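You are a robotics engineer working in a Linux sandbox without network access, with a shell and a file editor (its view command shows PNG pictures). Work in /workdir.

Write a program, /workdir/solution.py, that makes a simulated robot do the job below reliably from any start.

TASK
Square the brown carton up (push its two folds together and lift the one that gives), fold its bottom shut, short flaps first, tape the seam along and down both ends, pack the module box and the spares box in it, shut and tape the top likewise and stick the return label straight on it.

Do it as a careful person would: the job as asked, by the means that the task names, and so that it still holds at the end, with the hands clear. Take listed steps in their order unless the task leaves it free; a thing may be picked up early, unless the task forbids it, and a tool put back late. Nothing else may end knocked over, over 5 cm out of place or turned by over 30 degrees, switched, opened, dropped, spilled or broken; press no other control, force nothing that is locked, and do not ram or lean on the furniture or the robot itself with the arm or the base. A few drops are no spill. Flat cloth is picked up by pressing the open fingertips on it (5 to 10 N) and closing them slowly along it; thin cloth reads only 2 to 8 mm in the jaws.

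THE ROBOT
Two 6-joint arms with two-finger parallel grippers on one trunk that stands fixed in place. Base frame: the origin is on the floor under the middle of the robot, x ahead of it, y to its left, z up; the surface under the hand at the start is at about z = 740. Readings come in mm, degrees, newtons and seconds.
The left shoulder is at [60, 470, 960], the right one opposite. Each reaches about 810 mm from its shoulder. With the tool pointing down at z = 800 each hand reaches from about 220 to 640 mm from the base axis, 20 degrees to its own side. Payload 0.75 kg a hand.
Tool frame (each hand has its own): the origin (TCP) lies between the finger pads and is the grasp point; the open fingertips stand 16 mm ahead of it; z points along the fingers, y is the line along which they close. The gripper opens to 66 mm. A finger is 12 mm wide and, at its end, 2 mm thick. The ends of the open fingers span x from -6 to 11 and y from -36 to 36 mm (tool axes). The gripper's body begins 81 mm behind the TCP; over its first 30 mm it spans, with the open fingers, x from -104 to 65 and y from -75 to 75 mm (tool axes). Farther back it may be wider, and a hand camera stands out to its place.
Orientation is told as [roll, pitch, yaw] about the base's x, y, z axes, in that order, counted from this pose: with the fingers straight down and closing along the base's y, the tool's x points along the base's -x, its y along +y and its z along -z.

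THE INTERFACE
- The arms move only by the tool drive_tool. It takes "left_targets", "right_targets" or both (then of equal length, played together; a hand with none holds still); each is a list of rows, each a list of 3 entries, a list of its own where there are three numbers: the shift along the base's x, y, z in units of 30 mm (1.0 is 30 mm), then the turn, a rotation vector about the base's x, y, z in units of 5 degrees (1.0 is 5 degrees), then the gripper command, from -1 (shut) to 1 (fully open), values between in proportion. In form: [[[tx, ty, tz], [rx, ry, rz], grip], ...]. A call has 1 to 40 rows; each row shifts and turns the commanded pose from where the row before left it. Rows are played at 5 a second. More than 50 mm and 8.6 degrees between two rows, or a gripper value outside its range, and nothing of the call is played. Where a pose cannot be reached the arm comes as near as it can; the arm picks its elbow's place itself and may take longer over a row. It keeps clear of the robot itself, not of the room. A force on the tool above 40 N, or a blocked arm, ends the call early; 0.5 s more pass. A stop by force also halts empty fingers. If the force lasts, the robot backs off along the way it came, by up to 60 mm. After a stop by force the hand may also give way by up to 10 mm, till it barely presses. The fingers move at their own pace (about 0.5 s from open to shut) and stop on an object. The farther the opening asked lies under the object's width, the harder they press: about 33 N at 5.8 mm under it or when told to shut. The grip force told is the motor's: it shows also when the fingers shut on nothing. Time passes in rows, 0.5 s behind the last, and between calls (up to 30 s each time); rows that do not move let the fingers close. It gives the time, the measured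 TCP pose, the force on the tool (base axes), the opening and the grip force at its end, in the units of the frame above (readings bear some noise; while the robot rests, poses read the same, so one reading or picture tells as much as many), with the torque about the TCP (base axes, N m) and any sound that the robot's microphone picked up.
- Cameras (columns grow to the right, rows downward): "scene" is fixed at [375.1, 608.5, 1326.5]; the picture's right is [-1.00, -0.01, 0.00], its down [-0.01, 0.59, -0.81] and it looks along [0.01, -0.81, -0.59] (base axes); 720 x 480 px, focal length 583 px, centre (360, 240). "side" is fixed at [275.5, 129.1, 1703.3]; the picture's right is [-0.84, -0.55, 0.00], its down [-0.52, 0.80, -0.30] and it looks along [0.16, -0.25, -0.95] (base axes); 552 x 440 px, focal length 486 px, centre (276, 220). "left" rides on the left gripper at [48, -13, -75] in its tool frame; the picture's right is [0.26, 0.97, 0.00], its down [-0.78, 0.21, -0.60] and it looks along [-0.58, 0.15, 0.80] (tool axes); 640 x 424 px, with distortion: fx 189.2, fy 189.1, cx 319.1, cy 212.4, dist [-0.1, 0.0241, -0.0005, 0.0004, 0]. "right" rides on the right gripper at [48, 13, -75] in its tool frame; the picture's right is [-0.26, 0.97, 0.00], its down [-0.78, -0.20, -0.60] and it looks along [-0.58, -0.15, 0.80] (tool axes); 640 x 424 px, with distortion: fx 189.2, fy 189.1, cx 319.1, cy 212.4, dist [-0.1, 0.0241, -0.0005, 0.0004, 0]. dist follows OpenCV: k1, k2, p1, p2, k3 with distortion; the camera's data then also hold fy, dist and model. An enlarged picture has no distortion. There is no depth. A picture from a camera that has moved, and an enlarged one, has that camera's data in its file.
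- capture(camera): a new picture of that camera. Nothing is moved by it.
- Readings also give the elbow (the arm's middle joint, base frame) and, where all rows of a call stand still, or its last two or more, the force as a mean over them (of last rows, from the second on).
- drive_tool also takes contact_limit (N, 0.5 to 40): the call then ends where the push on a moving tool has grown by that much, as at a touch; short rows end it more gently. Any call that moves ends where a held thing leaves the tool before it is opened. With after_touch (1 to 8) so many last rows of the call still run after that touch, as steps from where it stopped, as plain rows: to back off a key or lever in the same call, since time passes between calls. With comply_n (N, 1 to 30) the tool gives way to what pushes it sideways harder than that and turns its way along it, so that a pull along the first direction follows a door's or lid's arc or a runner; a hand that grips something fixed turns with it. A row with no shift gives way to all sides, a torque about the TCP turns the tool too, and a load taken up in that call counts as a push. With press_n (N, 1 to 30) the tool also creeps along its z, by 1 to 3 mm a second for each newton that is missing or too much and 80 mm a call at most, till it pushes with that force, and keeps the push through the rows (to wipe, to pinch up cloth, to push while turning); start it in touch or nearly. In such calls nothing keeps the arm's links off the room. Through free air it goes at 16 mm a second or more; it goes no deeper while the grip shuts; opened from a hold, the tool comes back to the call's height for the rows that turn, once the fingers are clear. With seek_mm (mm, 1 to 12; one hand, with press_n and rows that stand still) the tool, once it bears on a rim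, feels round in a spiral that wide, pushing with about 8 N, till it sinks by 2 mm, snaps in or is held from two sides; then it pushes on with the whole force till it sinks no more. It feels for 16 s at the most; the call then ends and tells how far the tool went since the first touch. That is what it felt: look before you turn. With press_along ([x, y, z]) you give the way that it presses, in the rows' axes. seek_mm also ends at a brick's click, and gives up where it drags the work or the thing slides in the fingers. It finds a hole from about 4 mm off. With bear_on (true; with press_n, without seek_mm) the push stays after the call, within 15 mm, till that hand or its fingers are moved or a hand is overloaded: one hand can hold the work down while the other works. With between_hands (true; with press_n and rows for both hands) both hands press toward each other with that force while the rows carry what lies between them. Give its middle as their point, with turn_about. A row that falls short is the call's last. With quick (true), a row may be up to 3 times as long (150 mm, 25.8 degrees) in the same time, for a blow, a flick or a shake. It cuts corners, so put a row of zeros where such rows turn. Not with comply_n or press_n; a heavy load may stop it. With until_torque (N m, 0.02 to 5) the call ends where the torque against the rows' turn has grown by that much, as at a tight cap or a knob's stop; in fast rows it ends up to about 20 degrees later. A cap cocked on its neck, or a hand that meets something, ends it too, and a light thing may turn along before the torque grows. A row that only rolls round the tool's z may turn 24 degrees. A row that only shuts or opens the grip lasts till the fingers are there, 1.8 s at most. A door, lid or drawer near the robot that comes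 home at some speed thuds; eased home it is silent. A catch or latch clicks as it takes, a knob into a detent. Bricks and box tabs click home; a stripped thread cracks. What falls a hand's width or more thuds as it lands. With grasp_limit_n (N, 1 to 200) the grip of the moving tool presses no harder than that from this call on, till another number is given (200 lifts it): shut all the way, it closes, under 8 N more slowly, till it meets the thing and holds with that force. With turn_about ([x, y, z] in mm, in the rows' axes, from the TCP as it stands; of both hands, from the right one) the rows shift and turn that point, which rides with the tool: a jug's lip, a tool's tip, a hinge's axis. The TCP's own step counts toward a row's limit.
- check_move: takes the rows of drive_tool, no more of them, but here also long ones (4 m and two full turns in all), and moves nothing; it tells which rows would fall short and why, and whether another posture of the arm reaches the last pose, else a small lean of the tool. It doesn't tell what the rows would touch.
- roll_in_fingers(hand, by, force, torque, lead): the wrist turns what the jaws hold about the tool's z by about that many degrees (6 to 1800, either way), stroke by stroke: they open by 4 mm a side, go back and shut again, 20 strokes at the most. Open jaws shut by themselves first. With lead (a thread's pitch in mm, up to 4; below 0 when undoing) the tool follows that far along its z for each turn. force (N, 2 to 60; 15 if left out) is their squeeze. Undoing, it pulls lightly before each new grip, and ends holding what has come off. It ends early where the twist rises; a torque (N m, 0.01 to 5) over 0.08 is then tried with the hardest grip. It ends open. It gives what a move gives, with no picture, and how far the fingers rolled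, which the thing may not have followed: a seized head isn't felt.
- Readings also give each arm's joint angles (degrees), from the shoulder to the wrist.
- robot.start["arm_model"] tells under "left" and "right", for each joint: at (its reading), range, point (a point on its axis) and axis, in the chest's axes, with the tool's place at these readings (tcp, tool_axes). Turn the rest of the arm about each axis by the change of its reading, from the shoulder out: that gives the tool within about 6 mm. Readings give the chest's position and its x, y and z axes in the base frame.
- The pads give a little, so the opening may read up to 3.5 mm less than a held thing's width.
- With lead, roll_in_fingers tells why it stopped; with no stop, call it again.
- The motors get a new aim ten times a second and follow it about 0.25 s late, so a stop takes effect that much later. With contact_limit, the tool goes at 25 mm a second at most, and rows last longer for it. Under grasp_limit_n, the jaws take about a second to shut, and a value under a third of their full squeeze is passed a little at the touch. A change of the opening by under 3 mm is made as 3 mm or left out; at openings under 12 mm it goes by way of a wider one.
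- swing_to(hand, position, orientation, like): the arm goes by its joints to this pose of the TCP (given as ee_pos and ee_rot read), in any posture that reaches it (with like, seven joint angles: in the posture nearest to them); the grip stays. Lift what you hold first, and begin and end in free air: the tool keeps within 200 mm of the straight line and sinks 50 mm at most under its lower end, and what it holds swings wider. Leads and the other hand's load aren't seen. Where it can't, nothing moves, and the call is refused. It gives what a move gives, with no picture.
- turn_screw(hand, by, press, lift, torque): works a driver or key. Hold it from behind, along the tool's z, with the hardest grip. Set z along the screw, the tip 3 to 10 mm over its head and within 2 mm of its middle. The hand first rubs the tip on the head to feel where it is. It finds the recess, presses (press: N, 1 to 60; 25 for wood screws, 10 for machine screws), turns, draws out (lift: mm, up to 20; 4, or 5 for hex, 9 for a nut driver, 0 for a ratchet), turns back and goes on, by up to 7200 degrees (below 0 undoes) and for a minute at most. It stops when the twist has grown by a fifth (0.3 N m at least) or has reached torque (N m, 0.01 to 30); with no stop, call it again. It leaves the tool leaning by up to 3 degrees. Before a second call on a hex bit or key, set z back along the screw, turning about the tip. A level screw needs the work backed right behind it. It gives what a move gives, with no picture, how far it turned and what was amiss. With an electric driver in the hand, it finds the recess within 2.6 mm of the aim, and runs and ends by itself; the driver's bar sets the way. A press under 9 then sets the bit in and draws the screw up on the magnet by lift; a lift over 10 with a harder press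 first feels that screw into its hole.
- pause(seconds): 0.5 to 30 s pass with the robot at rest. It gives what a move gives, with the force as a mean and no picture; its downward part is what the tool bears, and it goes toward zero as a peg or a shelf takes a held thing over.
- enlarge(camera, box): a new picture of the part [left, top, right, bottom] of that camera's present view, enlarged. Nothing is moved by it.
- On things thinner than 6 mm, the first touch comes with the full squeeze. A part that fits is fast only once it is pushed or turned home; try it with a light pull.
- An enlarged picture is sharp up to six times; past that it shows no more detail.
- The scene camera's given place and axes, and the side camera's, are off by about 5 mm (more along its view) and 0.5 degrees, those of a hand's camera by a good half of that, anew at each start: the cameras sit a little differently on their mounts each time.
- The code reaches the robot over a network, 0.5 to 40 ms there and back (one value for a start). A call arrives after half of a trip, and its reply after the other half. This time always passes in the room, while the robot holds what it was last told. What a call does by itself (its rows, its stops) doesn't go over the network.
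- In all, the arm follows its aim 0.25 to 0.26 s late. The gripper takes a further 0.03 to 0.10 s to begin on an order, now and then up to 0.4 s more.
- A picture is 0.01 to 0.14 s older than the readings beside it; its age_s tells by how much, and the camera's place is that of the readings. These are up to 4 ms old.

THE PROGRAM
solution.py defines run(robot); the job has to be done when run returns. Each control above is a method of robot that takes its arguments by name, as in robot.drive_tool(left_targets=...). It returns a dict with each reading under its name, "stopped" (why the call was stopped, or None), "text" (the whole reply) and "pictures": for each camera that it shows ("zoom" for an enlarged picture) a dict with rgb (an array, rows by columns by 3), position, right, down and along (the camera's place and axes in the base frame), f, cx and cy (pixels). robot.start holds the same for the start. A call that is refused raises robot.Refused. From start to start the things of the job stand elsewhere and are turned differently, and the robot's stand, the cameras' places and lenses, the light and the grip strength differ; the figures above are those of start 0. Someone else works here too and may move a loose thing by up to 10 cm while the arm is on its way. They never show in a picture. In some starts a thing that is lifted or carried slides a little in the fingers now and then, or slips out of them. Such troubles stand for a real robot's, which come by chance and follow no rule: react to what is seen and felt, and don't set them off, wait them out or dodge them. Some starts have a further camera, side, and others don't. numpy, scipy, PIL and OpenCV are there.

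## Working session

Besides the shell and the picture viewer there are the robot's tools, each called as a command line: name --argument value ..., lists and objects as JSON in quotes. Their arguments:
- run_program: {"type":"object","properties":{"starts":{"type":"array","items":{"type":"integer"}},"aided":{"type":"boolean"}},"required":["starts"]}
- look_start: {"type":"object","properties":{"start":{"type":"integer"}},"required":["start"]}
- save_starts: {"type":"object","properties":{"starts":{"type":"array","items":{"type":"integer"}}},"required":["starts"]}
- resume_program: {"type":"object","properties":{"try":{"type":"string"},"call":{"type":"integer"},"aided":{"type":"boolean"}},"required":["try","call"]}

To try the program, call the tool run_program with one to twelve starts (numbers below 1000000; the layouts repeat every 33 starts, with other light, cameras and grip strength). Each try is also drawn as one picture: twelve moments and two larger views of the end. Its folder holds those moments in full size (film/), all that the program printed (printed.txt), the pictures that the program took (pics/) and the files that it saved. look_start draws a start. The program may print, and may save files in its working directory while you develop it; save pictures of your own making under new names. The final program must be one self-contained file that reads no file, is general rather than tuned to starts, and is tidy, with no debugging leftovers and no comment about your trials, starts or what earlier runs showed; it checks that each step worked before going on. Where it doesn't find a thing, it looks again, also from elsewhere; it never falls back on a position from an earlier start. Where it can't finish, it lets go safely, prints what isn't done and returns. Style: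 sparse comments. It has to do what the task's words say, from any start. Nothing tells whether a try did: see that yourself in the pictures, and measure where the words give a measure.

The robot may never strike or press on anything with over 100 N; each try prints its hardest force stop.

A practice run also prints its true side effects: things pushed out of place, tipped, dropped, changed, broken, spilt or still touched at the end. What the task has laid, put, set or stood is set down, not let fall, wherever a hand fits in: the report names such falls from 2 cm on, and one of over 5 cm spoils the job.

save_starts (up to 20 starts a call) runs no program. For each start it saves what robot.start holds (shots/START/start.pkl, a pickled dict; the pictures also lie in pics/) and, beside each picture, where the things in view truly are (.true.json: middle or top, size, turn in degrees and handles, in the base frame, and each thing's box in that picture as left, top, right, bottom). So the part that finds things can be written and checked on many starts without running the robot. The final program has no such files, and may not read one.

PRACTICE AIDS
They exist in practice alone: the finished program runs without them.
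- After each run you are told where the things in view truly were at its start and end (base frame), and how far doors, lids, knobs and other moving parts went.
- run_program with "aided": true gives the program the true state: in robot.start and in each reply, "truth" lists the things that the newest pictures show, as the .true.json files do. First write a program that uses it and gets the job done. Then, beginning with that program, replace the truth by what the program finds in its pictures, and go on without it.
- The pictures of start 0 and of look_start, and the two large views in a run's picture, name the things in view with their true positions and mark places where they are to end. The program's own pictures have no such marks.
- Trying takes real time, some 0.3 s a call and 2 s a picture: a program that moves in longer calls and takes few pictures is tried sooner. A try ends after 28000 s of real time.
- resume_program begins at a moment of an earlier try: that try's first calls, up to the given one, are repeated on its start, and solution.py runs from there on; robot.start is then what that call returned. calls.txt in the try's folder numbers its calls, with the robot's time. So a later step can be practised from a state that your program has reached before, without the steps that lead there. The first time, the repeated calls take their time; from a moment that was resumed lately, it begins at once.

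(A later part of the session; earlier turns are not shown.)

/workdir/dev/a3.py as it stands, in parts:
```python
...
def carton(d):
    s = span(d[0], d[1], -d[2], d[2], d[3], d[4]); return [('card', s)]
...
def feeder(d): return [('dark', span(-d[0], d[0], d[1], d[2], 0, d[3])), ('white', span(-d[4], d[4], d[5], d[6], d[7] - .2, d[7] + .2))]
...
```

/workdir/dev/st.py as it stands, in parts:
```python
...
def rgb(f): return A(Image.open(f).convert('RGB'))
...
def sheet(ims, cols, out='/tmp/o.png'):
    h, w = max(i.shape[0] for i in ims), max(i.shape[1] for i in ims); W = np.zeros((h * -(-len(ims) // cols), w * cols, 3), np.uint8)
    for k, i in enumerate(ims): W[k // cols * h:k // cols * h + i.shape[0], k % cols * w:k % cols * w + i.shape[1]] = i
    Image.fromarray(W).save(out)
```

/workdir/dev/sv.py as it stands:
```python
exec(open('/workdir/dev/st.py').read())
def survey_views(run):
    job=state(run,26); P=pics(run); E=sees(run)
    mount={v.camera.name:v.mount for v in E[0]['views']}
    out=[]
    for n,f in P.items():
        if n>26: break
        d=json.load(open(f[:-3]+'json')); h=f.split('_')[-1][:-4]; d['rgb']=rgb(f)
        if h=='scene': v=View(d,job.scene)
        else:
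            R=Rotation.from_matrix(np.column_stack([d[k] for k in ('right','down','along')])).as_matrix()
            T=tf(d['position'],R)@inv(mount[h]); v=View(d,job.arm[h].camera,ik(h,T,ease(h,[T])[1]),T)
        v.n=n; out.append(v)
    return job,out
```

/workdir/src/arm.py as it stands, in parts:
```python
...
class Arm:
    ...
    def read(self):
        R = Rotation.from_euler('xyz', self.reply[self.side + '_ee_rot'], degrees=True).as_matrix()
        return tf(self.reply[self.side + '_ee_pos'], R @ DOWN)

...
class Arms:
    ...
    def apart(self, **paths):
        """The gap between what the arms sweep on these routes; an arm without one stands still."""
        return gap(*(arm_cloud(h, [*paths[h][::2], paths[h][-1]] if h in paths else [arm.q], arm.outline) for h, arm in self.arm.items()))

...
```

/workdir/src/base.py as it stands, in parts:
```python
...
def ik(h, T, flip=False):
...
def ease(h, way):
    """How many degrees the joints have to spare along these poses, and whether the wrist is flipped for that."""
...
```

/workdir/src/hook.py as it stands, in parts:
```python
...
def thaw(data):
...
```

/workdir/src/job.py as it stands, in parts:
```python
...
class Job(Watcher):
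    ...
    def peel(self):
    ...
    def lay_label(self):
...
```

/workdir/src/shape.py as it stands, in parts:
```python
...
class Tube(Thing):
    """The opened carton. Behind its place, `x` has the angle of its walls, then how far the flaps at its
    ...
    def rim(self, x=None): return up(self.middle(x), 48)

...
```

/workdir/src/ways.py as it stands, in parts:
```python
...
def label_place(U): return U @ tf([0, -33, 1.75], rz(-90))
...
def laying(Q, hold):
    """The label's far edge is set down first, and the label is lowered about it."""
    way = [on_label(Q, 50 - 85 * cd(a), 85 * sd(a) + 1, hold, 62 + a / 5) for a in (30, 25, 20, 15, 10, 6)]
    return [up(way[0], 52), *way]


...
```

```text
truly, parts that move: brown carton back wall turns from 90 (shut) to 0 (open) degrees: 178 at the start, 45 to 178 on the way, 89.5 at the end; brown carton back bottom flap turns from 90 (shut) to 0 (open) degrees: 0 at the start, -0.2 to 90.4 on the way, 90 at the end; brown carton right bottom flap turns from 90 (shut) to 0 (open) degrees: -0 at the start, -0 to 106.6 on the way, 89.7 at the end; brown carton back top flap turns from 90 (shut) to 0 (open) degrees: 0 at the start, -58.8 to 90.4 on the way, 90.2 at the end; brown carton front bottom flap turns from 90 (shut) to 0 (open) degrees: 0 at the start, 0 to 90.4 on the way, 90 at the end; brown carton left wall turns from 90 (shut) to 0 (open) degrees: 2 at the start, 2 to 135 on the way, 90.5 at the end; brown carton left bottom flap turns from 90 (shut) to 0 (open) degrees: 0 at the start, 0 to 109.4 on the way, 89.7 at the end; brown carton right top flap turns from 90 (shut) to 0 (open) degrees: -0 at the start, -0 to 103.4 on the way, 89.9 at the end

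start 226: the program ran to its end; ended at 1247 s after 680 calls; force stops 0; side effects: none; picture: runs/151_start226/film.png
truly, at the start (base frame, mm): brown carton middle [359.0, -160.0, 742.0], turned -90.0 degrees; module box middle [288.0, 29.0, 755.0], turned 1.0 degrees; brown carton inside top [317.0, -160.0, 813.0], turned -90.0 degrees; spares box middle [296.0, 159.0, 756.0], turned -97.0 degrees; return label middle [446.0, 105.0, 815.0], turned -68.0 degrees; brown carton back top flap middle [442.0, -301.0, 751.0], turned to 0.0 degrees (shut 90.0, open 0.0); brown carton back wall middle [358.0, -300.0, 751.0], turned to 178.0 degrees (shut 90.0, open 0.0); label feeder middle [477.0, 117.0, 777.0], turned -68.0 degrees; brown carton back bottom flap middle [274.0, -300.0, 751.0], turned to 0.0 degrees (shut 90.0, open 0.0); brown carton front top flap middle [443.0, -161.0, 742.0], turned to 0.0 degrees (shut 90.0, open 0.0); brown carton left top flap middle [439.0, -131.0, 748.0], turned to 0.0 degrees (shut 90.0, open 0.0); brown carton left wall middle [359.0, -130.0, 748.0], turned to 2.0 degrees (shut 90.0, open 0.0); brown carton front bottom flap middle [275.0, -160.0, 742.0], turned to 0.0 degrees (shut 90.0, open 0.0); brown carton left bottom flap middle [279.0, -130.0, 748.0], turned to 0.0 degrees (shut 90.0, open 0.0); guide pin middle [390.0, 310.0, 753.0], turned -87.0 degrees; power socket middle [325.0, 310.0, 749.0], turned 3.0 degrees
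truly, at the end (base frame, mm): brown carton middle [431.0, -122.0, 790.0], turned -46.0 degrees; module box middle [377.0, -171.0, 762.0], turned -47.0 degrees; brown carton inside top [380.0, -172.0, 748.0], turned -46.0 degrees; spares box middle [376.0, -171.0, 793.0], turned 134.0 degrees; return label middle [354.0, -193.0, 840.0], turned -135.0 degrees; brown carton left top flap middle [334.0, -124.0, 834.0], turned to 89.9 degrees (shut 90.0, open 0.0); brown carton back top flap middle [353.0, -197.0, 838.0], turned to 90.2 degrees (shut 90.0, open 0.0); brown carton front top flap middle [406.0, -147.0, 838.0], turned to 90.2 degrees (shut 90.0, open 0.0); brown carton left wall middle [309.0, -98.0, 790.0], turned to 90.1 degrees (shut 90.0, open 0.0); brown carton back wall middle [327.0, -221.0, 790.0], turned to 89.9 degrees (shut 90.0, open 0.0); brown carton right top flap middle [425.0, -220.0, 834.0], turned to 89.9 degrees (shut 90.0, open 0.0); brown carton left bottom flap middle [334.0, -124.0, 745.0], turned to 89.7 degrees (shut 90.0, open 0.0); brown carton back bottom flap middle [353.0, -197.0, 742.0], turned to 90.0 degrees (shut 90.0, open 0.0); brown carton front bottom flap middle [406.0, -147.0, 742.0], turned to 90.0 degrees (shut 90.0, open 0.0); label feeder middle [477.0, 117.0, 777.0], turned -68.0 degrees; power socket middle [325.0, 310.0, 749.0], turned 3.0 degrees
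truly, parts that move: brown carton back top flap turns from 90 (shut) to 0 (open) degrees: 0 at the start, -59.2 to 90.4 on the way, 90.2 at the end; brown carton back wall turns from 90 (shut) to 0 (open) degrees: 178 at the start, 45 to 178 on the way, 89.9 at the end; brown carton back bottom flap turns from 90 (shut) to 0 (open) degrees: 0 at the start, 0 to 90.4 on the way, 90 at the end; brown carton front top flap turns from 90 (shut) to 0 (open) degrees: 0 at the start, -56.9 to 90.4 on the way, 90.2 at the end; brown carton left top flap turns from 90 (shut) to 0 (open) degrees: 0 at the start, 0 to 107.7 on the way, 89.9 at the end; brown carton left wall turns from 90 (shut) to 0 (open) degrees: 2 at the start, 2 to 135 on the way, 90.1 at the end; brown carton front bottom flap turns from 90 (shut) to 0 (open) degrees: 0 at the start, 0 to 90.4 on the way, 90 at the end; brown carton left bottom flap turns from 90 (shut) to 0 (open) degrees: 0 at the start, 0 to 107.8 on the way, 89.7 at the end

start 227: the program ran to its end; ended at 1245 s after 666 calls; force stops 0; side effects: none; picture: runs/151_start227/film.png
truly, at the start (base frame, mm): brown carton middle [380.0, -180.0, 742.0], turned -90.0 degrees; module box middle [320.0, -5.0, 755.0], turned 0.0 degrees; brown carton inside top [338.0, -180.0, 813.0], turned -90.0 degrees; spares box middle [328.0, 150.0, 756.0], turned 167.0 degrees; return label middle [483.0, 50.0, 815.0], turned -90.0 degrees; label feeder middle [516.0, 50.0, 777.0], turned -90.0 degrees; brown carton left bottom flap middle [300.0, -150.0, 748.0], turned to 0.0 degrees (shut 90.0, open 0.0); brown carton front bottom flap middle [296.0, -180.0, 742.0], turned to 0.0 degrees (shut 90.0, open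 0.0); brown carton left wall middle [380.0, -150.0, 748.0], turned to 2.0 degrees (shut 90.0, open 0.0); power socket middle [325.0, 310.0, 749.0], turned 3.0 degrees; guide pin middle [390.0, 310.0, 753.0], turned -87.0 degrees; guide pin middle [450.0, 310.0, 753.0], turned -95.0 degrees; brown carton left top flap middle [460.0, -150.0, 748.0], turned to 0.0 degrees (shut 90.0, open 0.0); brown carton back bottom flap middle [296.0, -320.0, 751.0], turned to 0.0 degrees (shut 90.0, open 0.0); brown carton back wall middle [380.0, -320.0, 751.0], turned to 178.0 degrees (shut 90.0, open 0.0); brown carton front top flap middle [464.0, -180.0, 742.0], turned to 0.0 degrees (shut 90.0, open 0.0)
truly, at the end (base frame, mm): brown carton middle [428.0, -120.0, 790.0], turned -47.0 degrees; module box middle [374.0, -169.0, 762.0], turned -48.0 degrees; brown carton inside top [375.0, -169.0, 748.0], turned -47.0 degrees; spares box middle [369.0, -165.0, 793.0], turned 133.0 degrees; return label middle [348.0, -187.0, 840.0], turned -138.0 degrees; blue tape gun middle [414.0, -553.0, 769.0], turned 4.0 degrees; guide pin middle [390.0, 310.0, 753.0], turned -87.0 degrees; magnet foot middle [385.0, 365.0, 750.0], turned -88.0 degrees; guide pin middle [450.0, 310.0, 753.0], turned -95.0 degrees; magnet foot middle [445.0, 365.0, 750.0], turned -86.0 degrees; capacitor middle [320.0, 365.0, 753.0], turned -95.0 degrees; power socket middle [325.0, 310.0, 749.0], turned 3.0 degrees; magnet foot middle [385.0, 425.0, 750.0], turned -89.0 degrees; magnet foot middle [445.0, 425.0, 750.0], turned -90.0 degrees; capacitor middle [320.0, 425.0, 753.0], turned -92.0 degrees; brown carton right top flap middle [419.0, -216.0, 834.0], turned to 89.9 degrees (shut 90.0, open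 0.0)
truly, parts that move: brown carton left bottom flap turns from 90 (shut) to 0 (open) degrees: 0 at the start, 0 to 109.2 on the way, 89.7 at the end; brown carton front bottom flap turns from 90 (shut) to 0 (open) degrees: 0 at the start, 0 to 90.4 on the way, 90 at the end; brown carton left wall turns from 90 (shut) to 0 (open) degrees: 2 at the start, 2 to 135 on the way, 91.2 at the end; brown carton left top flap turns from 90 (shut) to 0 (open) degrees: 0 at the start, 0 to 105.1 on the way, 89.9 at the end; brown carton back bottom flap turns from 90 (shut) to 0 (open) degrees: 0 at the start, 0 to 90.4 on the way, 90 at the end; brown carton back wall turns from 90 (shut) to 0 (open) degrees: 178 at the start, 45 to 178 on the way, 88.8 at the end; brown carton front top flap turns from 90 (shut) to 0 (open) degrees: 0 at the start, -57 to 90.4 on the way, 90.2 at the end; brown carton back top flap turns from 90 (shut) to 0 (open) degrees: 0 at the start, -59.2 to 90.4 on the way, 90.2 at the end
Trouble with shutting and taping its top: stopped in row 33 (right hand): the held thing left the tool; the commanded pose is now the measured one

start 228: the program ran to its end; ended at 1200 s after 644 calls; force stops 0; side effects: none; picture: runs/151_start228/film.png
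truly, at the start (base frame, mm): brown carton middle [378.0, -121.0, 742.0], turned -83.0 degrees; module box middle [338.0, 84.0, 755.0], turned 156.0 degrees; brown carton inside top [336.0, -126.0, 813.0], turned -83.0 degrees; spares box middle [326.0, 211.0, 756.0], turned -77.0 degrees; return label middle [562.0, 155.0, 815.0], turned -88.0 degrees; brown carton left bottom flap middle [295.0, -101.0, 748.0], turned to 0.0 degrees (shut 90.0, open 0.0); brown carton front bottom flap middle [294.0, -132.0, 742.0], turned to 0.0 degrees (shut 90.0, open 0.0); brown carton left wall middle [374.0, -91.0, 748.0], turned to 2.0 degrees (shut 90.0, open 0.0); brown carton back bottom flap middle [312.0, -270.0, 751.0], turned to 0.0 degrees (shut 90.0, open 0.0); brown carton left top flap middle [453.0, -81.0, 748.0], turned to 0.0 degrees (shut 90.0, open 0.0); brown carton back wall middle [395.0, -260.0, 751.0], turned to 178.0 degrees (shut 90.0, open 0.0); brown carton right bottom flap middle [319.0, -300.0, 744.0], turned to -0.0 degrees (shut 90.0, open 0.0); label feeder middle [595.0, 156.0, 777.0], turned -88.0 degrees; brown carton front top flap middle [461.0, -111.0, 742.0], turned to 0.0 degrees (shut 90.0, open 0.0); brown carton right wall middle [399.0, -290.0, 744.0], turned to 2.0 degrees (shut 90.0, open 0.0); brown carton back top flap middle [478.0, -250.0, 751.0], turned to 0.0 degrees (shut 90.0, open 0.0)
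truly, at the end (base frame, mm): brown carton middle [453.0, -118.0, 790.0], turned -43.0 degrees; module box middle [400.0, -167.0, 762.0], turned 136.0 degrees; brown carton inside top [404.0, -171.0, 748.0], turned -43.0 degrees; spares box middle [398.0, -165.0, 793.0], turned -43.0 degrees; return label middle [379.0, -191.0, 840.0], turned -133.0 degrees; brown carton left top flap middle [354.0, -125.0, 834.0], turned to 89.9 degrees (shut 90.0, open 0.0); brown carton back top flap middle [377.0, -194.0, 838.0], turned to 90.2 degrees (shut 90.0, open 0.0); brown carton front top flap middle [429.0, -144.0, 838.0], turned to 90.2 degrees (shut 90.0, open 0.0); brown carton left wall middle [329.0, -100.0, 790.0], turned to 91.5 degrees (shut 90.0, open 0.0); brown carton back wall middle [352.0, -220.0, 790.0], turned to 88.5 degrees (shut 90.0, open 0.0); brown carton right top flap middle [452.0, -214.0, 834.0], turned to 89.9 degrees (shut 90.0, open 0.0); brown carton left bottom flap middle [354.0, -125.0, 745.0], turned to 89.7 degrees (shut 90.0, open 0.0); brown carton right wall middle [477.0, -239.0, 790.0], turned to 91.5 degrees (shut 90.0, open 0.0); brown carton back bottom flap middle [377.0, -194.0, 742.0], turned to 90.0 degrees (shut 90.0, open 0.0); brown carton front bottom flap middle [429.0, -144.0, 742.0], turned to 90.0 degrees (shut 90.0, open 0.0); brown carton right bottom flap middle [452.0, -214.0, 745.0], turned to 89.7 degrees (shut 90.0, open 0.0)
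truly, parts that move: brown carton left bottom flap turns from 90 (shut) to 0 (open) degrees: 0 at the start, 0 to 109.4 on the way, 89.7 at the end; brown carton front bottom flap turns from 90 (shut) to 0 (open) degrees: 0 at the start, 0 to 90.4 on the way, 90 at the end; brown carton left wall turns from 90 (shut) to 0 (open) degrees: 2 at the start, 2 to 135 on the way, 91.5 at the end; brown carton back bottom flap turns from 90 (shut) to 0 (open) degrees: 0 at the start, 0 to 90.4 on the way, 90 at the end; brown carton left top flap turns from 90 (shut) to 0 (open) degrees: 0 at the start, 0 to 102.7 on the way, 89.9 at the end; brown carton back wall turns from 90 (shut) to 0 (open) degrees: 178 at the start, 45 to 178 on the way, 88.5 at the end; brown carton right bottom flap turns from 90 (shut) to 0 (open) degrees: -0 at the start, -0 to 106.5 on the way, 89.7 at the end; brown carton front top flap turns from 90 (shut) to 0 (open) degrees: 0 at the start, -57 to 90.4 on the way, 90.2 at the end

start 229: the program ran to its end; ended at 1268 s after 685 calls; force stops 0; side effects: none; picture: runs/151_start229/film.png
truly, at the start (base frame, mm): brown carton middle [486.0, -153.0, 742.0], turned -113.0 degrees; module box middle [463.0, 73.0, 755.0], turned 143.0 degrees; brown carton inside top [447.0, -137.0, 813.0], turned -113.0 degrees; spares box middle [481.0, 255.0, 756.0], turned 93.0 degrees; return label middle [610.0, 60.0, 815.0], turned -78.0 degrees; brown carton front bottom flap middle [409.0, -120.0, 742.0], turned to 0.0 degrees (shut 90.0, open 0.0); brown carton left bottom flap middle [424.0, -94.0, 748.0], turned to 0.0 degrees (shut 90.0, open 0.0); brown carton back bottom flap middle [354.0, -249.0, 751.0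], turned to 0.0 degrees (shut 90.0, open 0.0); brown carton left wall middle [497.0, -125.0, 748.0], turned to 2.0 degrees (shut 90.0, open 0.0); brown carton back wall middle [431.0, -282.0, 751.0], turned to 178.0 degrees (shut 90.0, open 0.0); brown carton right wall middle [419.0, -310.0, 744.0], turned to 2.0 degrees (shut 90.0, open 0.0); brown carton left top flap middle [571.0, -157.0, 748.0], turned to 0.0 degrees (shut 90.0, open 0.0); brown carton front top flap middle [563.0, -186.0, 742.0], turned to 0.0 degrees (shut 90.0, open 0.0); brown carton back top flap middle [508.0, -315.0, 751.0], turned to 0.0 degrees (shut 90.0, open 0.0); power socket middle [425.0, 360.0, 749.0], turned 3.0 degrees; label feeder middle [642.0, 67.0, 777.0], turned -78.0 degrees
truly, at the end (base frame, mm): brown carton middle [483.0, -124.0, 790.0], turned -47.0 degrees; module box middle [429.0, -172.0, 762.0], turned 132.0 degrees; brown carton inside top [431.0, -173.0, 748.0], turned -47.0 degrees; spares box middle [426.0, -170.0, 793.0], turned 132.0 degrees; return label middle [404.0, -191.0, 840.0], turned -137.0 degrees; brown carton left top flap middle [384.0, -124.0, 834.0], turned to 89.9 degrees (shut 90.0, open 0.0); brown carton back top flap middle [403.0, -196.0, 838.0], turned to 90.3 degrees (shut 90.0, open 0.0); brown carton front top flap middle [457.0, -149.0, 838.0], turned to 90.2 degrees (shut 90.0, open 0.0); brown carton left wall middle [361.0, -98.0, 790.0], turned to 91.0 degrees (shut 90.0, open 0.0); brown carton back wall middle [376.0, -220.0, 790.0], turned to 89.0 degrees (shut 90.0, open 0.0); brown carton right top flap middle [475.0, -220.0, 834.0], turned to 89.9 degrees (shut 90.0, open 0.0); brown carton left bottom flap middle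 [384.0, -124.0, 745.0], turned to 89.7 degrees (shut 90.0, open 0.0); brown carton right wall middle [499.0, -247.0, 790.0], turned to 91.0 degrees (shut 90.0, open 0.0); brown carton back bottom flap middle [403.0, -196.0, 742.0], turned to 90.0 degrees (shut 90.0, open 0.0); brown carton front bottom flap middle [457.0, -149.0, 742.0], turned to 90.0 degrees (shut 90.0, open 0.0); label feeder middle [642.0, 67.0, 777.0], turned -78.0 degrees
truly, parts that move: brown carton front bottom flap turns from 90 (shut) to 0 (open) degrees: 0 at the start, 0 to 90.4 on the way, 90 at the end; brown carton left bottom flap turns from 90 (shut) to 0 (open) degrees: 0 at the start, 0 to 109.5 on the way, 89.7 at the end; brown carton back bottom flap turns from 90 (shut) to 0 (open) degrees: 0 at the start, 0 to 90.4 on the way, 90 at the end; brown carton left wall turns from 90 (shut) to 0 (open) degrees: 2 at the start, 2 to 135 on the way, 91 at the end; brown carton back wall turns from 90 (shut) to 0 (open) degrees: 178 at the start, 45 to 178 on the way, 89 at the end; brown carton right wall turns from 90 (shut) to 0 (open) degrees: 2 at the start, 2 to 135 on the way, 91 at the end; brown carton left top flap turns from 90 (shut) to 0 (open) degrees: 0 at the start, -1.3 to 109.1 on the way, 89.9 at the end; brown carton front top flap turns from 90 (shut) to 0 (open) degrees: 0 at the start, -56.6 to 90.4 on the way, 90.2 at the end
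Trouble with sticking it on: swing_to was refused: it found no way there; nothing moved
Trouble with sticking it on: swing_to was refused: it found no way there; nothing moved
Trouble with sticking it on: swing_to was refused: it found no way there; nothing moved
Trouble with sticking it on: swing_to was refused: it found no way there; nothing moved

start 230: the program ran to its end; ended at 1188 s after 646 calls; force stops 0; side effects: none; picture: runs/151_start230/film.png
truly, at the start (base frame, mm): brown carton middle [508.0, -159.0, 742.0], turned -87.0 degrees; module box middle [328.0, -116.0, 755.0], turned 99.0 degrees; brown carton inside top [466.0, -161.0, 813.0], turned -87.0 degrees; spares box middle [350.0, 109.0, 756.0], turned 145.0 degrees; return label middle [525.0, 88.0, 815.0], turned -96.0 degrees; brown carton back bottom flap middle [431.0, -303.0, 751.0], turned to 0.0 degrees (shut 90.0, open 0.0); brown carton right bottom flap middle [436.0, -333.0, 744.0], turned to -0.0 degrees (shut 90.0, open 0.0); brown carton back wall middle [515.0, -299.0, 751.0], turned to 178.0 degrees (shut 90.0, open 0.0); blue tape gun middle [468.0, -479.0, 769.0], turned 15.0 degrees; brown carton front bottom flap middle [424.0, -163.0, 742.0], turned to 0.0 degrees (shut 90.0, open 0.0); brown carton back top flap middle [598.0, -295.0, 751.0], turned to 0.0 degrees (shut 90.0, open 0.0); brown carton left bottom flap middle [426.0, -133.0, 748.0], turned to 0.0 degrees (shut 90.0, open 0.0); brown carton right top flap middle [596.0, -325.0, 744.0], turned to -0.0 degrees (shut 90.0, open 0.0); brown carton left wall middle [506.0, -129.0, 748.0], turned to 2.0 degrees (shut 90.0, open 0.0); brown carton front top flap middle [591.0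, -155.0, 742.0], turned to 0.0 degrees (shut 90.0, open 0.0); brown carton left top flap middle [586.0, -125.0, 748.0], turned to 0.0 degrees (shut 90.0, open 0.0)
truly, at the end (base frame, mm): brown carton middle [475.0, -120.0, 790.0], turned -48.0 degrees; module box middle [422.0, -168.0, 762.0], turned -50.0 degrees; brown carton inside top [421.0, -167.0, 748.0], turned -48.0 degrees; spares box middle [421.0, -168.0, 793.0], turned 131.0 degrees; return label middle [393.0, -185.0, 840.0], turned -139.0 degrees; brown carton left top flap middle [375.0, -117.0, 834.0], turned to 89.9 degrees (shut 90.0, open 0.0); brown carton back top flap middle [391.0, -188.0, 838.0], turned to 90.3 degrees (shut 90.0, open 0.0); brown carton front top flap middle [448.0, -143.0, 838.0], turned to 90.2 degrees (shut 90.0, open 0.0); brown carton left wall middle [352.0, -90.0, 790.0], turned to 91.7 degrees (shut 90.0, open 0.0); brown carton back wall middle [365.0, -212.0, 790.0], turned to 88.3 degrees (shut 90.0, open 0.0); brown carton right top flap middle [465.0, -214.0, 834.0], turned to 89.9 degrees (shut 90.0, open 0.0); brown carton left bottom flap middle [375.0, -117.0, 745.0], turned to 89.7 degrees (shut 90.0, open 0.0); brown carton right wall middle [487.0, -242.0, 790.0], turned to 91.7 degrees (shut 90.0, open 0.0); brown carton back bottom flap middle [391.0, -188.0, 742.0], turned to 90.0 degrees (shut 90.0, open 0.0); brown carton front bottom flap middle [448.0, -143.0, 742.0], turned to 90.0 degrees (shut 90.0, open 0.0); label feeder middle [558.0, 85.0, 777.0], turned -96.0 degrees
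truly, parts that move: brown carton back bottom flap turns from 90 (shut) to 0 (open) degrees: 0 at the start, -1.5 to 90.4 on the way, 90 at the end; brown carton right bottom flap turns from 90 (shut) to 0 (open) degrees: -0 at the start, -0 to 108.6 on the way, 89.7 at the end; brown carton back wall turns from 90 (shut) to 0 (open) degrees: 178 at the start, 45 to 178 on the way, 88.3 at the end; brown carton front bottom flap turns from 90 (shut) to 0 (open) degrees: 0 at the start, -1.5 to 90.4 on the way, 90 at the end; brown carton back top flap turns from 90 (shut) to 0 (open) degrees: 0 at the start, -58.6 to 90.4 on the way, 90.3 at the end; brown carton left bottom flap turns from 90 (shut) to 0 (open) degrees: 0 at the start, 0 to 108.8 on the way, 89.7 at the end; brown carton right top flap turns from 90 (shut) to 0 (open) degrees: -0 at the start, -0 to 105.1 on the way, 89.9 at the end; brown carton left wall turns from 90 (shut) to 0 (open) degrees: 2 at the start, 2 to 135 on the way, 91.7 at the end

start 231: the program ran to its end; ended at 1198 s after 648 calls; force stops 0; side effects: none; picture: runs/151_start231/film.png
truly, at the start (base frame, mm): brown carton middle [447.0, -181.0, 742.0], turned -125.0 degrees; module box middle [360.0, -5.0, 755.0], turned -3.0 degrees; brown carton inside top [413.0, -157.0, 813.0], turned -125.0 degrees; spares box middle [361.0, 160.0, 756.0], turned 100.0 degrees; return label middle [484.0, 142.0, 815.0], turned -106.0 degrees; brown carton back wall middle [366.0, -295.0, 751.0], turned to 178.0 degrees (shut 90.0, open 0.0); brown carton back bottom flap middle [298.0, -247.0, 751.0], turned to 0.0 degrees (shut 90.0, open 0.0); brown carton left wall middle [464.0, -156.0, 748.0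], turned to 2.0 degrees (shut 90.0, open 0.0); brown carton front bottom flap middle [379.0, -133.0, 742.0], turned to 0.0 degrees (shut 90.0, open 0.0); brown carton left bottom flap middle [399.0, -110.0, 748.0], turned to 0.0 degrees (shut 90.0, open 0.0); brown carton back top flap middle [435.0, -344.0, 751.0], turned to 0.0 degrees (shut 90.0, open 0.0); brown carton front top flap middle [515.0, -229.0, 742.0], turned to 0.0 degrees (shut 90.0, open 0.0); brown carton right top flap middle [414.0, -366.0, 744.0], turned to -0.0 degrees (shut 90.0, open 0.0); brown carton left top flap middle [530.0, -203.0, 748.0], turned to 0.0 degrees (shut 90.0, open 0.0); label feeder middle [516.0, 133.0, 777.0], turned -106.0 degrees; power socket middle [375.0, 310.0, 749.0], turned 3.0 degrees
truly, at the end (base frame, mm): brown carton middle [463.0, -120.0, 790.0], turned -47.0 degrees; module box middle [409.0, -168.0, 762.0], turned -47.0 degrees; brown carton inside top [410.0, -168.0, 748.0], turned -47.0 degrees; spares box middle [408.0, -170.0, 793.0], turned 133.0 degrees; return label middle [380.0, -184.0, 840.0], turned -137.0 degrees; brown carton left top flap middle [365.0, -120.0, 834.0], turned to 89.9 degrees (shut 90.0, open 0.0); brown carton back top flap middle [384.0, -193.0, 838.0], turned to 90.3 degrees (shut 90.0, open 0.0); brown carton front top flap middle [437.0, -144.0, 838.0], turned to 90.2 degrees (shut 90.0, open 0.0); brown carton left wall middle [341.0, -93.0, 790.0], turned to 89.9 degrees (shut 90.0, open 0.0); brown carton back wall middle [357.0, -217.0, 790.0], turned to 90.1 degrees (shut 90.0, open 0.0); brown carton right top flap middle [455.0, -217.0, 834.0], turned to 89.9 degrees (shut 90.0, open 0.0); brown carton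 left bottom flap middle [365.0, -120.0, 745.0], turned to 89.7 degrees (shut 90.0, open 0.0); brown carton back bottom flap middle [384.0, -193.0, 742.0], turned to 90.0 degrees (shut 90.0, open 0.0); brown carton front bottom flap middle [437.0, -144.0, 742.0], turned to 90.0 degrees (shut 90.0, open 0.0); label feeder middle [516.0, 133.0, 777.0], turned -106.0 degrees; blue tape gun middle [445.0, -523.0, 769.0], turned 11.0 degrees
truly, parts that move: brown carton back wall turns from 90 (shut) to 0 (open) degrees: 178 at the start, 45 to 178 on the way, 90.1 at the end; brown carton back bottom flap turns from 90 (shut) to 0 (open) degrees: 0 at the start, 0 to 90.4 on the way, 90 at the end; brown carton left wall turns from 90 (shut) to 0 (open) degrees: 2 at the start, 2 to 135 on the way, 89.9 at the end; brown carton front bottom flap turns from 90 (shut) to 0 (open) degrees: 0 at the start, -0.1 to 90.4 on the way, 90 at the end; brown carton left bottom flap turns from 90 (shut) to 0 (open) degrees: 0 at the start, 0 to 108.7 on the way, 89.7 at the end; brown carton back top flap turns from 90 (shut) to 0 (open) degrees: 0 at the start, -58.7 to 90.4 on the way, 90.3 at the end; brown carton front top flap turns from 90 (shut) to 0 (open) degrees: 0 at the start, -56.4 to 90.4 on the way, 90.2 at the end; brown carton right top flap turns from 90 (shut) to 0 (open) degrees: -0 at the start, -0.1 to 106.3 on the way, 89.9 at the end

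start 232: the program ran to its end; ended at 1174 s after 640 calls; force stops 0; side effects: none; picture: runs/151_start232/film.png
truly, at the start (base frame, mm): brown carton middle [426.0, -99.0, 742.0], turned -57.0 degrees; module box middle [409.0, 139.0, 755.0], turned -25.0 degrees; brown carton inside top [390.0, -122.0, 813.0], turned -57.0 degrees; spares box middle [367.0, 277.0, 756.0], turned 149.0 degrees; return label middle [566.0, 150.0, 815.0], turned -96.0 degrees; label feeder middle [598.0, 147.0, 777.0], turned -96.0 degrees; power socket middle [425.0, 410.0, 749.0], turned 3.0 degrees; brown carton left bottom flap middle [342.0, -118.0, 748.0], turned to 0.0 degrees (shut 90.0, open 0.0); guide pin middle [490.0, 410.0, 753.0], turned -87.0 degrees; brown carton front bottom flap middle [356.0, -145.0, 742.0], turned to 0.0 degrees (shut 90.0, open 0.0); brown carton left wall middle [409.0, -74.0, 748.0], turned to 2.0 degrees (shut 90.0, open 0.0); guide pin middle [550.0, 410.0, 753.0], turned -95.0 degrees; capacitor middle [420.0, 465.0, 753.0], turned -95.0 degrees; brown carton back bottom flap middle [432.0, -262.0, 751.0], turned to 0.0 degrees (shut 90.0, open 0.0); magnet foot middle [485.0, 465.0, 750.0], turned -88.0 degrees; brown carton back wall middle [503.0, -216.0, 751.0], turned to 178.0 degrees (shut 90.0, open 0.0)
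truly, at the end (base frame, mm): brown carton middle [484.0, -120.0, 790.0], turned -47.0 degrees; module box middle [429.0, -170.0, 762.0], turned -47.0 degrees; brown carton inside top [431.0, -169.0, 748.0], turned -47.0 degrees; spares box middle [429.0, -166.0, 793.0], turned 132.0 degrees; return label middle [405.0, -191.0, 840.0], turned -137.0 degrees; brown carton left top flap middle [385.0, -121.0, 834.0], turned to 89.9 degrees (shut 90.0, open 0.0); brown carton back top flap middle [404.0, -193.0, 838.0], turned to 90.3 degrees (shut 90.0, open 0.0); brown carton front top flap middle [458.0, -145.0, 838.0], turned to 90.2 degrees (shut 90.0, open 0.0); brown carton left wall middle [361.0, -94.0, 790.0], turned to 90.6 degrees (shut 90.0, open 0.0); brown carton back wall middle [377.0, -217.0, 790.0], turned to 89.4 degrees (shut 90.0, open 0.0); brown carton right top flap middle [476.0, -217.0, 834.0], turned to 89.9 degrees (shut 90.0, open 0.0); brown carton left bottom flap middle [385.0, -121.0, 745.0], turned to 89.7 degrees (shut 90.0, open 0.0); brown carton right wall middle [500.0, -243.0, 790.0], turned to 90.6 degrees (shut 90.0, open 0.0); brown carton back bottom flap middle [404.0, -193.0, 742.0], turned to 90.0 degrees (shut 90.0, open 0.0); brown carton front bottom flap middle [458.0, -145.0, 742.0], turned to 90.0 degrees (shut 90.0, open 0.0); blue tape gun middle [499.0, -462.0, 769.0], turned 3.0 degrees
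truly, parts that move: brown carton left bottom flap turns from 90 (shut) to 0 (open) degrees: 0 at the start, 0 to 103.8 on the way, 89.7 at the end; brown carton front bottom flap turns from 90 (shut) to 0 (open) degrees: 0 at the start, 0 to 90.4 on the way, 90 at the end; brown carton left wall turns from 90 (shut) to 0 (open) degrees: 2 at the start, 2 to 135 on the way, 90.6 at the end; brown carton back bottom flap turns from 90 (shut) to 0 (open) degrees: 0 at the start, 0 to 90.4 on the way, 90 at the end; brown carton back wall turns from 90 (shut) to 0 (open) degrees: 178 at the start, 45 to 178 on the way, 89.4 at the end; brown carton right bottom flap turns from 90 (shut) to 0 (open) degrees: -0 at the start, -0 to 106.3 on the way, 89.7 at the end; brown carton right wall turns from 90 (shut) to 0 (open) degrees: 2 at the start, 2 to 135 on the way, 90.6 at the end; brown carton left top flap turns from 90 (shut) to 0 (open) degrees: 0 at the start, -0.8 to 105.8 on the way, 89.9 at the end
```

```bash
cd /workdir; cat > /tmp/end2.py <<'E'
import glob, sys
a = sys.argv[1:]; sys.argv = ['x']
exec(open('/workdir/dev/st.py').read())
ims = []
for d in sorted(glob.glob(f'/workdir/runs/{a[0]}_start*')):
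    fs = sorted(glob.glob(d + '/film/*'))
    im = np.ascontiguousarray(cv2.resize(rgb(fs[-1])[:400, 100:640], (378, 280))); cv2.putText(im, d.split('/')[-1], (5, 20), 0, 0.7, (255, 0, 0), 2); ims.append(im)
sheet(ims, 4)
E
python3 /tmp/end2.py 151; tail -45 runs/151_start229/calls.txt | cut -c1-170
```

```text
637 1210.0 s drive_tool
638 1211.1 s drive_tool
639 1211.1 s capture
640 1211.1 s capture
641 1213.4 s drive_tool
642 1214.3 s drive_tool
643 1215.2 s drive_tool
644 1216.2 s drive_tool
645 1219.7 s drive_tool
646 1220.6 s drive_tool
647 1225.0 s drive_tool
648 1226.1 s drive_tool
649 1227.0 s drive_tool
650 1228.1 s drive_tool
651 1228.9 s drive_tool
652 1229.9 s drive_tool
653 1230.8 s drive_tool
654 1231.9 s drive_tool
655 1232.7 s drive_tool
656 1234.0 s drive_tool
657 1236.1 s drive_tool
658 1237.2 s drive_tool
659 1238.0 s drive_tool
660 1239.7 s drive_tool
661 1240.8 s drive_tool
662 1241.8 s drive_tool
663 1242.9 s drive_tool
664 1243.6 s drive_tool
665 1244.6 s drive_tool
666 1245.6 s drive_tool
667 1246.7 s drive_tool
668 1247.5 s drive_tool
669 1248.2 s drive_tool
670 1249.2 s drive_tool
671 1250.3 s drive_tool
672 1251.1 s drive_tool
673 1252.3 s drive_tool
674 1259.2 s drive_tool
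675 1266.5 s drive_tool
676 1266.6 s capture
677 1266.6 s capture
678 1266.7 s capture
679 1267.7 s capture
680 1267.7 s capture
681 1267.7 s capture
```

View /tmp/o.png

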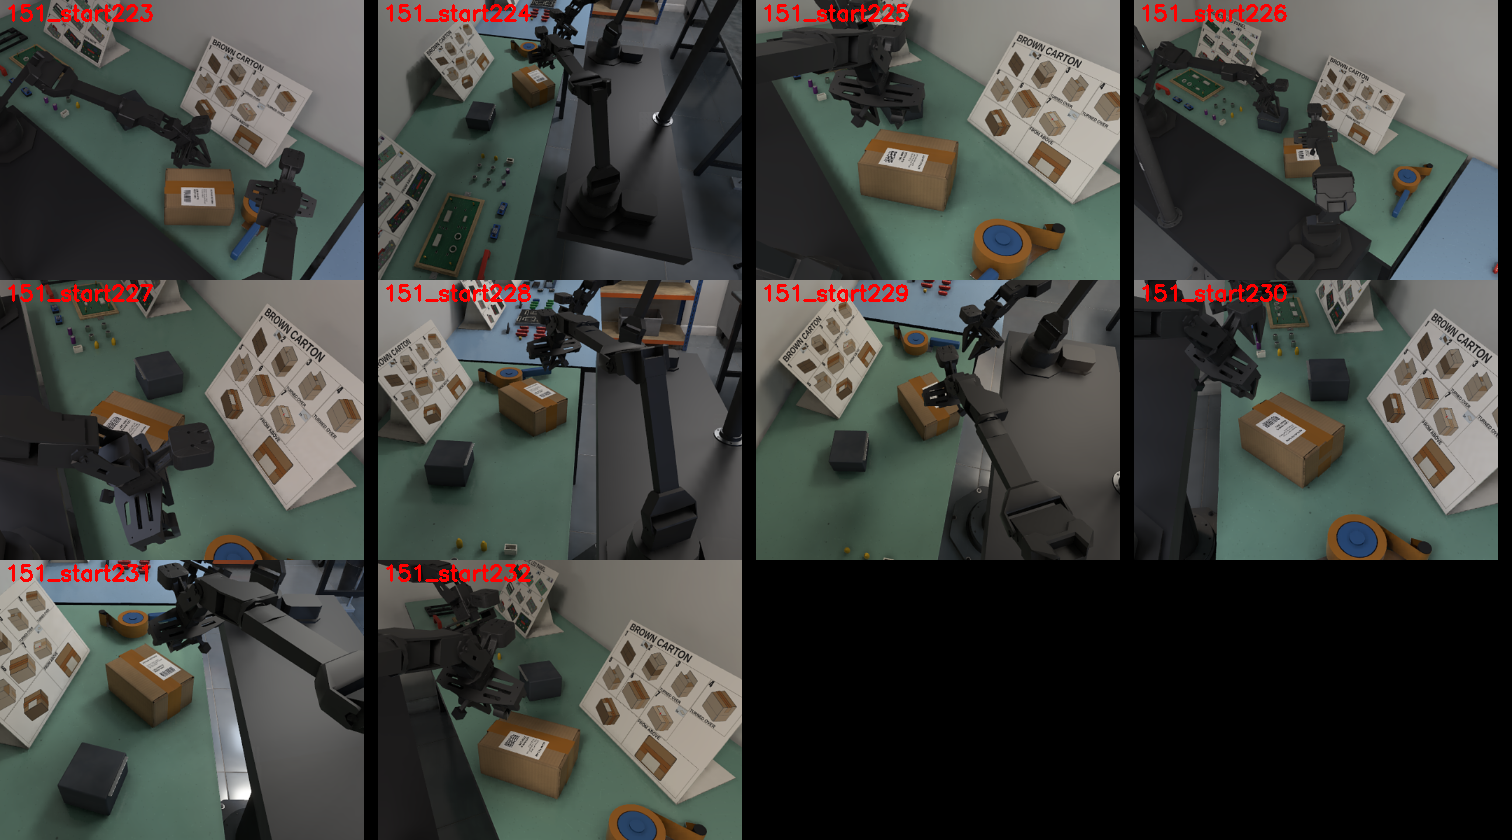

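```bash
cd /workdir; sed -n 575,636p runs/151_start229/calls.txt | awk '{printf "%s %s %s | ", $1, $2, $4}'; echo; grep -c swing_to runs/151_start*/calls.txt | tr '\n' ' '; python3 dev/dry2.py 126_start31 2>&1 | tail -8; sed -n 160,185p src/base.py
```

```text
575 1104.8 capture | 576 1104.8 capture | 577 1104.8 capture | 578 1107.2 drive_tool | 579 1108.3 drive_tool | 580 1109.3 drive_tool | 581 1109.3 capture | 582 1109.3 capture | 583 1109.4 capture | 584 1112.0 drive_tool | 585 1113.5 drive_tool | 586 1115.0 drive_tool | 587 1117.2 drive_tool | 588 1119.1 drive_tool | 589 1119.1 capture | 590 1119.2 capture | 591 1119.2 capture | 592 1126.9 drive_tool | 593 1130.9 drive_tool | 594 1130.9 capture | 595 1130.9 capture | 596 1131.0 capture | 597 1133.6 drive_tool | 598 1135.4 drive_tool | 599 1142.6 drive_tool | 600 1142.6 capture | 601 1142.7 capture | 602 1142.7 capture | 603 1149.8 drive_tool | 604 1149.8 capture | 605 1149.8 capture | 606 1149.9 capture | 607 1152.6 drive_tool | 608 1154.3 drive_tool | 609 1161.7 drive_tool | 610 1161.8 capture | 611 1161.8 capture | 612 1161.8 capture | 613 1169.0 drive_tool | 614 1169.0 capture | 615 1169.1 capture | 616 1169.1 capture | 617 1171.9 drive_tool | 618 1173.6 drive_tool | 619 1180.9 drive_tool | 620 1180.9 capture | 621 1180.9 capture | 622 1180.9 capture | 623 1188.2 drive_tool | 624 1188.2 capture | 625 1188.2 capture | 626 1188.3 capture | 627 1191.0 drive_tool | 628 1192.7 drive_tool | 629 1200.2 drive_tool | 630 1200.2 capture | 631 1200.2 capture | 632 1200.2 capture | 633 1207.4 drive_tool | 634 1207.5 capture | 635 1207.5 capture | 636 1207.5 capture | 
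runs/151_start223/calls.txt:2 runs/151_start224/calls.txt:2 runs/151_start225/calls.txt:2 runs/151_start226/calls.txt:6 runs/151_start227/calls.txt:2 runs/151_start228/calls.txt:2 runs/151_start229/calls.txt:2 runs/151_start230/calls.txt:2 runs/151_start231/calls.txt:4 runs/151_start232/calls.txt:2   hop left [ 380. -103. 1050.]
  carry left module box [325.  30.]
  carry right module box [ 430. -170.]
  carry left spares box [325.  15.]
  carry right spares box [ 430. -170.]
  hop left [397. -18. 931.]
  hop left [397. -88. 970.]
  ok 397
def swing(h, q0, q1, floor, outline):
    """Joint angles from q0 to q1: the wrist goes round the shoulder, with the hand's outline above floor(points)."""
    wrists = [at(fk(h, q), [0, 0, -HAND]) - SHOULDER[h] for q in (q0, q1)]
    w0, w1 = (A([norm(w[:2]), w[2]]) for w in wrists)
    n = int(max(np.abs(q1 - q0).max() / 4, norm(w1 - w0) / 25)) + 1

    def angles(s, more):
        w = w0 + s * (w1 - w0) + more
        w *= min(1, (UPPER + FORE - 1) / norm(w))
        q = q0 + s * (q1 - q0)
        q[1:3] = ik(h, tf(SHOULDER[h] + [w[0], 0, w[1] + HAND]))[1:3]
        return q

    def lack(q):
        P = at(fk(h, q), outline)
        return np.maximum([150 - norm((P - SHOULDER[h])[:, :2]).min(), (floor(P) - P[:, 2]).max()], 0)

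    def rise(s, more):
        return [angles(s, more * k) for k in np.arange(0, 1, 25 / max(norm(more), 25))]

    S, more = np.linspace(0, 1, n + 1), np.zeros((n + 1, 2))
    for _ in range(3):
        more += [lack(angles(s, m)) for s, m in zip(S, more)]
    more = (more - 25 * np.abs(np.arange(n + 1) - np.arange(n + 1)[:, None])[..., None]).max(1)
    return A(rise(0, more[0]) + [angles(s, m) for s, m in zip(S, more)] + rise(1, more[-1])[::-1])
```

```bash
cd /workdir; grep -n "def label_hold" -B22 -A22 src/ways.py; cat > /tmp/g2.py <<'E'
import sys; sys.argv = ['x']
exec(open('/workdir/dev/mc.py').read())
j = object.__new__(Job); j.__dict__.update(thaw(open('/workdir/dev/mc/31_6.pkl', 'rb').read()))
j.away = list(j.boxes); j.carton = Tube('upright', [431, -173, -47], 90, [90] * 4, taped=True); print(j.feeder.x)
_hop = Arms.hop
def hop(self, arm, q): print('HOP', arm.q.round(), q.round(), 'gap', self.apart()); _hop(self, arm, q)
Arms.hop = hop
_t = Arms.travel
def tr(self, paths): print('travel', {h: (Q[0].round(), Q[-1].round()) for h, Q in paths.items()}, round(self.apart(**paths))); _t(self, paths)
Arms.travel = tr
j.peel(); print(j.hold); way = laying(label_place(j.carton.rim()), j.hold)
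print(ease('left', way), [ik('left', T, ease('left', way)[1]).round() for T in way]); j.lay_label()
E
python3 /tmp/g2.py
```

```text
214-
215-def in_tape_reach(tube):
216-    """With something to spare, as the carton turns a little while its flaps are folded."""
217-    return all(ease('right', taping(tube.rim() @ tf(R=rz(turn)), inv(gun_grip())))[0] > 1 for turn in (-4, 4))
218-
219-
220-def on_label(P, y, z, hold, tilt=68): return P @ tool([0, y, z], 90 + hold[0], tilt, hold[1])
221-def over_label(Q, y, z): return Q @ tool([0, y, z], -90, 25)
222-def label_place(U): return U @ tf([0, -33, 1.75], rz(-90))
223-def label_grip(hold): return inv(on_label(np.eye(4), 0, 0, hold, 90))
224-
225-
226-def peeling(P, hold):
227-    return [on_label(P, y, z, hold) for y, z in ((-100, 60), (-70, 8), (-35, 0), (-36, 12), (-45, 50), (-100, 110))]
228-
229-
230-def laying(Q, hold):
231-    """The label's far edge is set down first, and the label is lowered about it."""
232-    way = [on_label(Q, 50 - 85 * cd(a), 85 * sd(a) + 1, hold, 62 + a / 5) for a in (30, 25, 20, 15, 10, 6)]
233-    return [up(way[0], 52), *way]
234-
235-
236:def label_hold(P, Q):
237-    """How the left hand best takes the label from P to Q: how far askew, and which finger on top."""
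238-    def score(hold):
239-        (a, flipped), (b, still) = ease('left', peeling(P, hold)), ease('left', laying(Q, hold))
240-        return min(a, b, 8) + 4 * (flipped == still)
241-
242-    return max([(askew, roll) for askew in (0, -10, 10, -20, 20) for roll in (90, -90)], key=score)
[609.3  64.8 -77. ]
travel {'left': (array([60., 31., 58., -0., 61., -0.]), array([35., 21., 75., -0., 53., -0.]))} 100
travel {'right': (array([ 39., -20., 124.,  -0.,  46.,   0.]), array([44., 45., 35., -0., 70.,  0.]))} 77
travel {'right': (array([44., 45., 35., -0., 70.,  0.]), array([ 28.,  42.,  49.,  31.,  62., -54.]))} 77
travel {'left': (array([35., 21., 75., -0., 53., -0.]), array([ 60.,  46.,  78., -85.,  56.,  27.]))} 93
travel {'left': (array([ 60.,  46.,  78., -85.,  56.,  27.]), array([ 60.,  46.,  78., -85.,  56.,  27.]))} 100
(-10, -90)
(7.2683811891973615, False) [array([ 65.,  44.,  68., -93.,   8.,   7.]), array([  65.,   49.,   70., -131.,   10.,   45.]), array([  65.,   49.,   70., -130.,   10.,   43.]), array([  65.,   49.,   71., -128.,   10.,   41.]), array([  65.,   50.,   71., -125.,    9.,   39.]), array([  65.,   50.,   71., -122.,    9.,   36.]), array([  65.,   51.,   71., -119.,    9.,   33.])]
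travel {'right': (array([ 28.,  42.,  49.,  31.,  62., -54.]), array([ 39., -20., 126.,  -0.,  43.,   0.]))} 55
travel {'left': (array([ 60.,  41.,  77., -81.,  57.,  20.]), array([ 65.,  44.,  68., -92.,   8.,   4.]))} 69
travel {'left': (array([ 65.,  44.,  68., -92.,   8.,   4.]), array([ 65.,  44.,  68., -92.,   8.,   4.]))} 74
travel {'right': (array([ 39., -20., 126.,  -0.,  43.,   0.]), array([  22.,   27.,   83.,   23.,   80., -117.]))} 52
```

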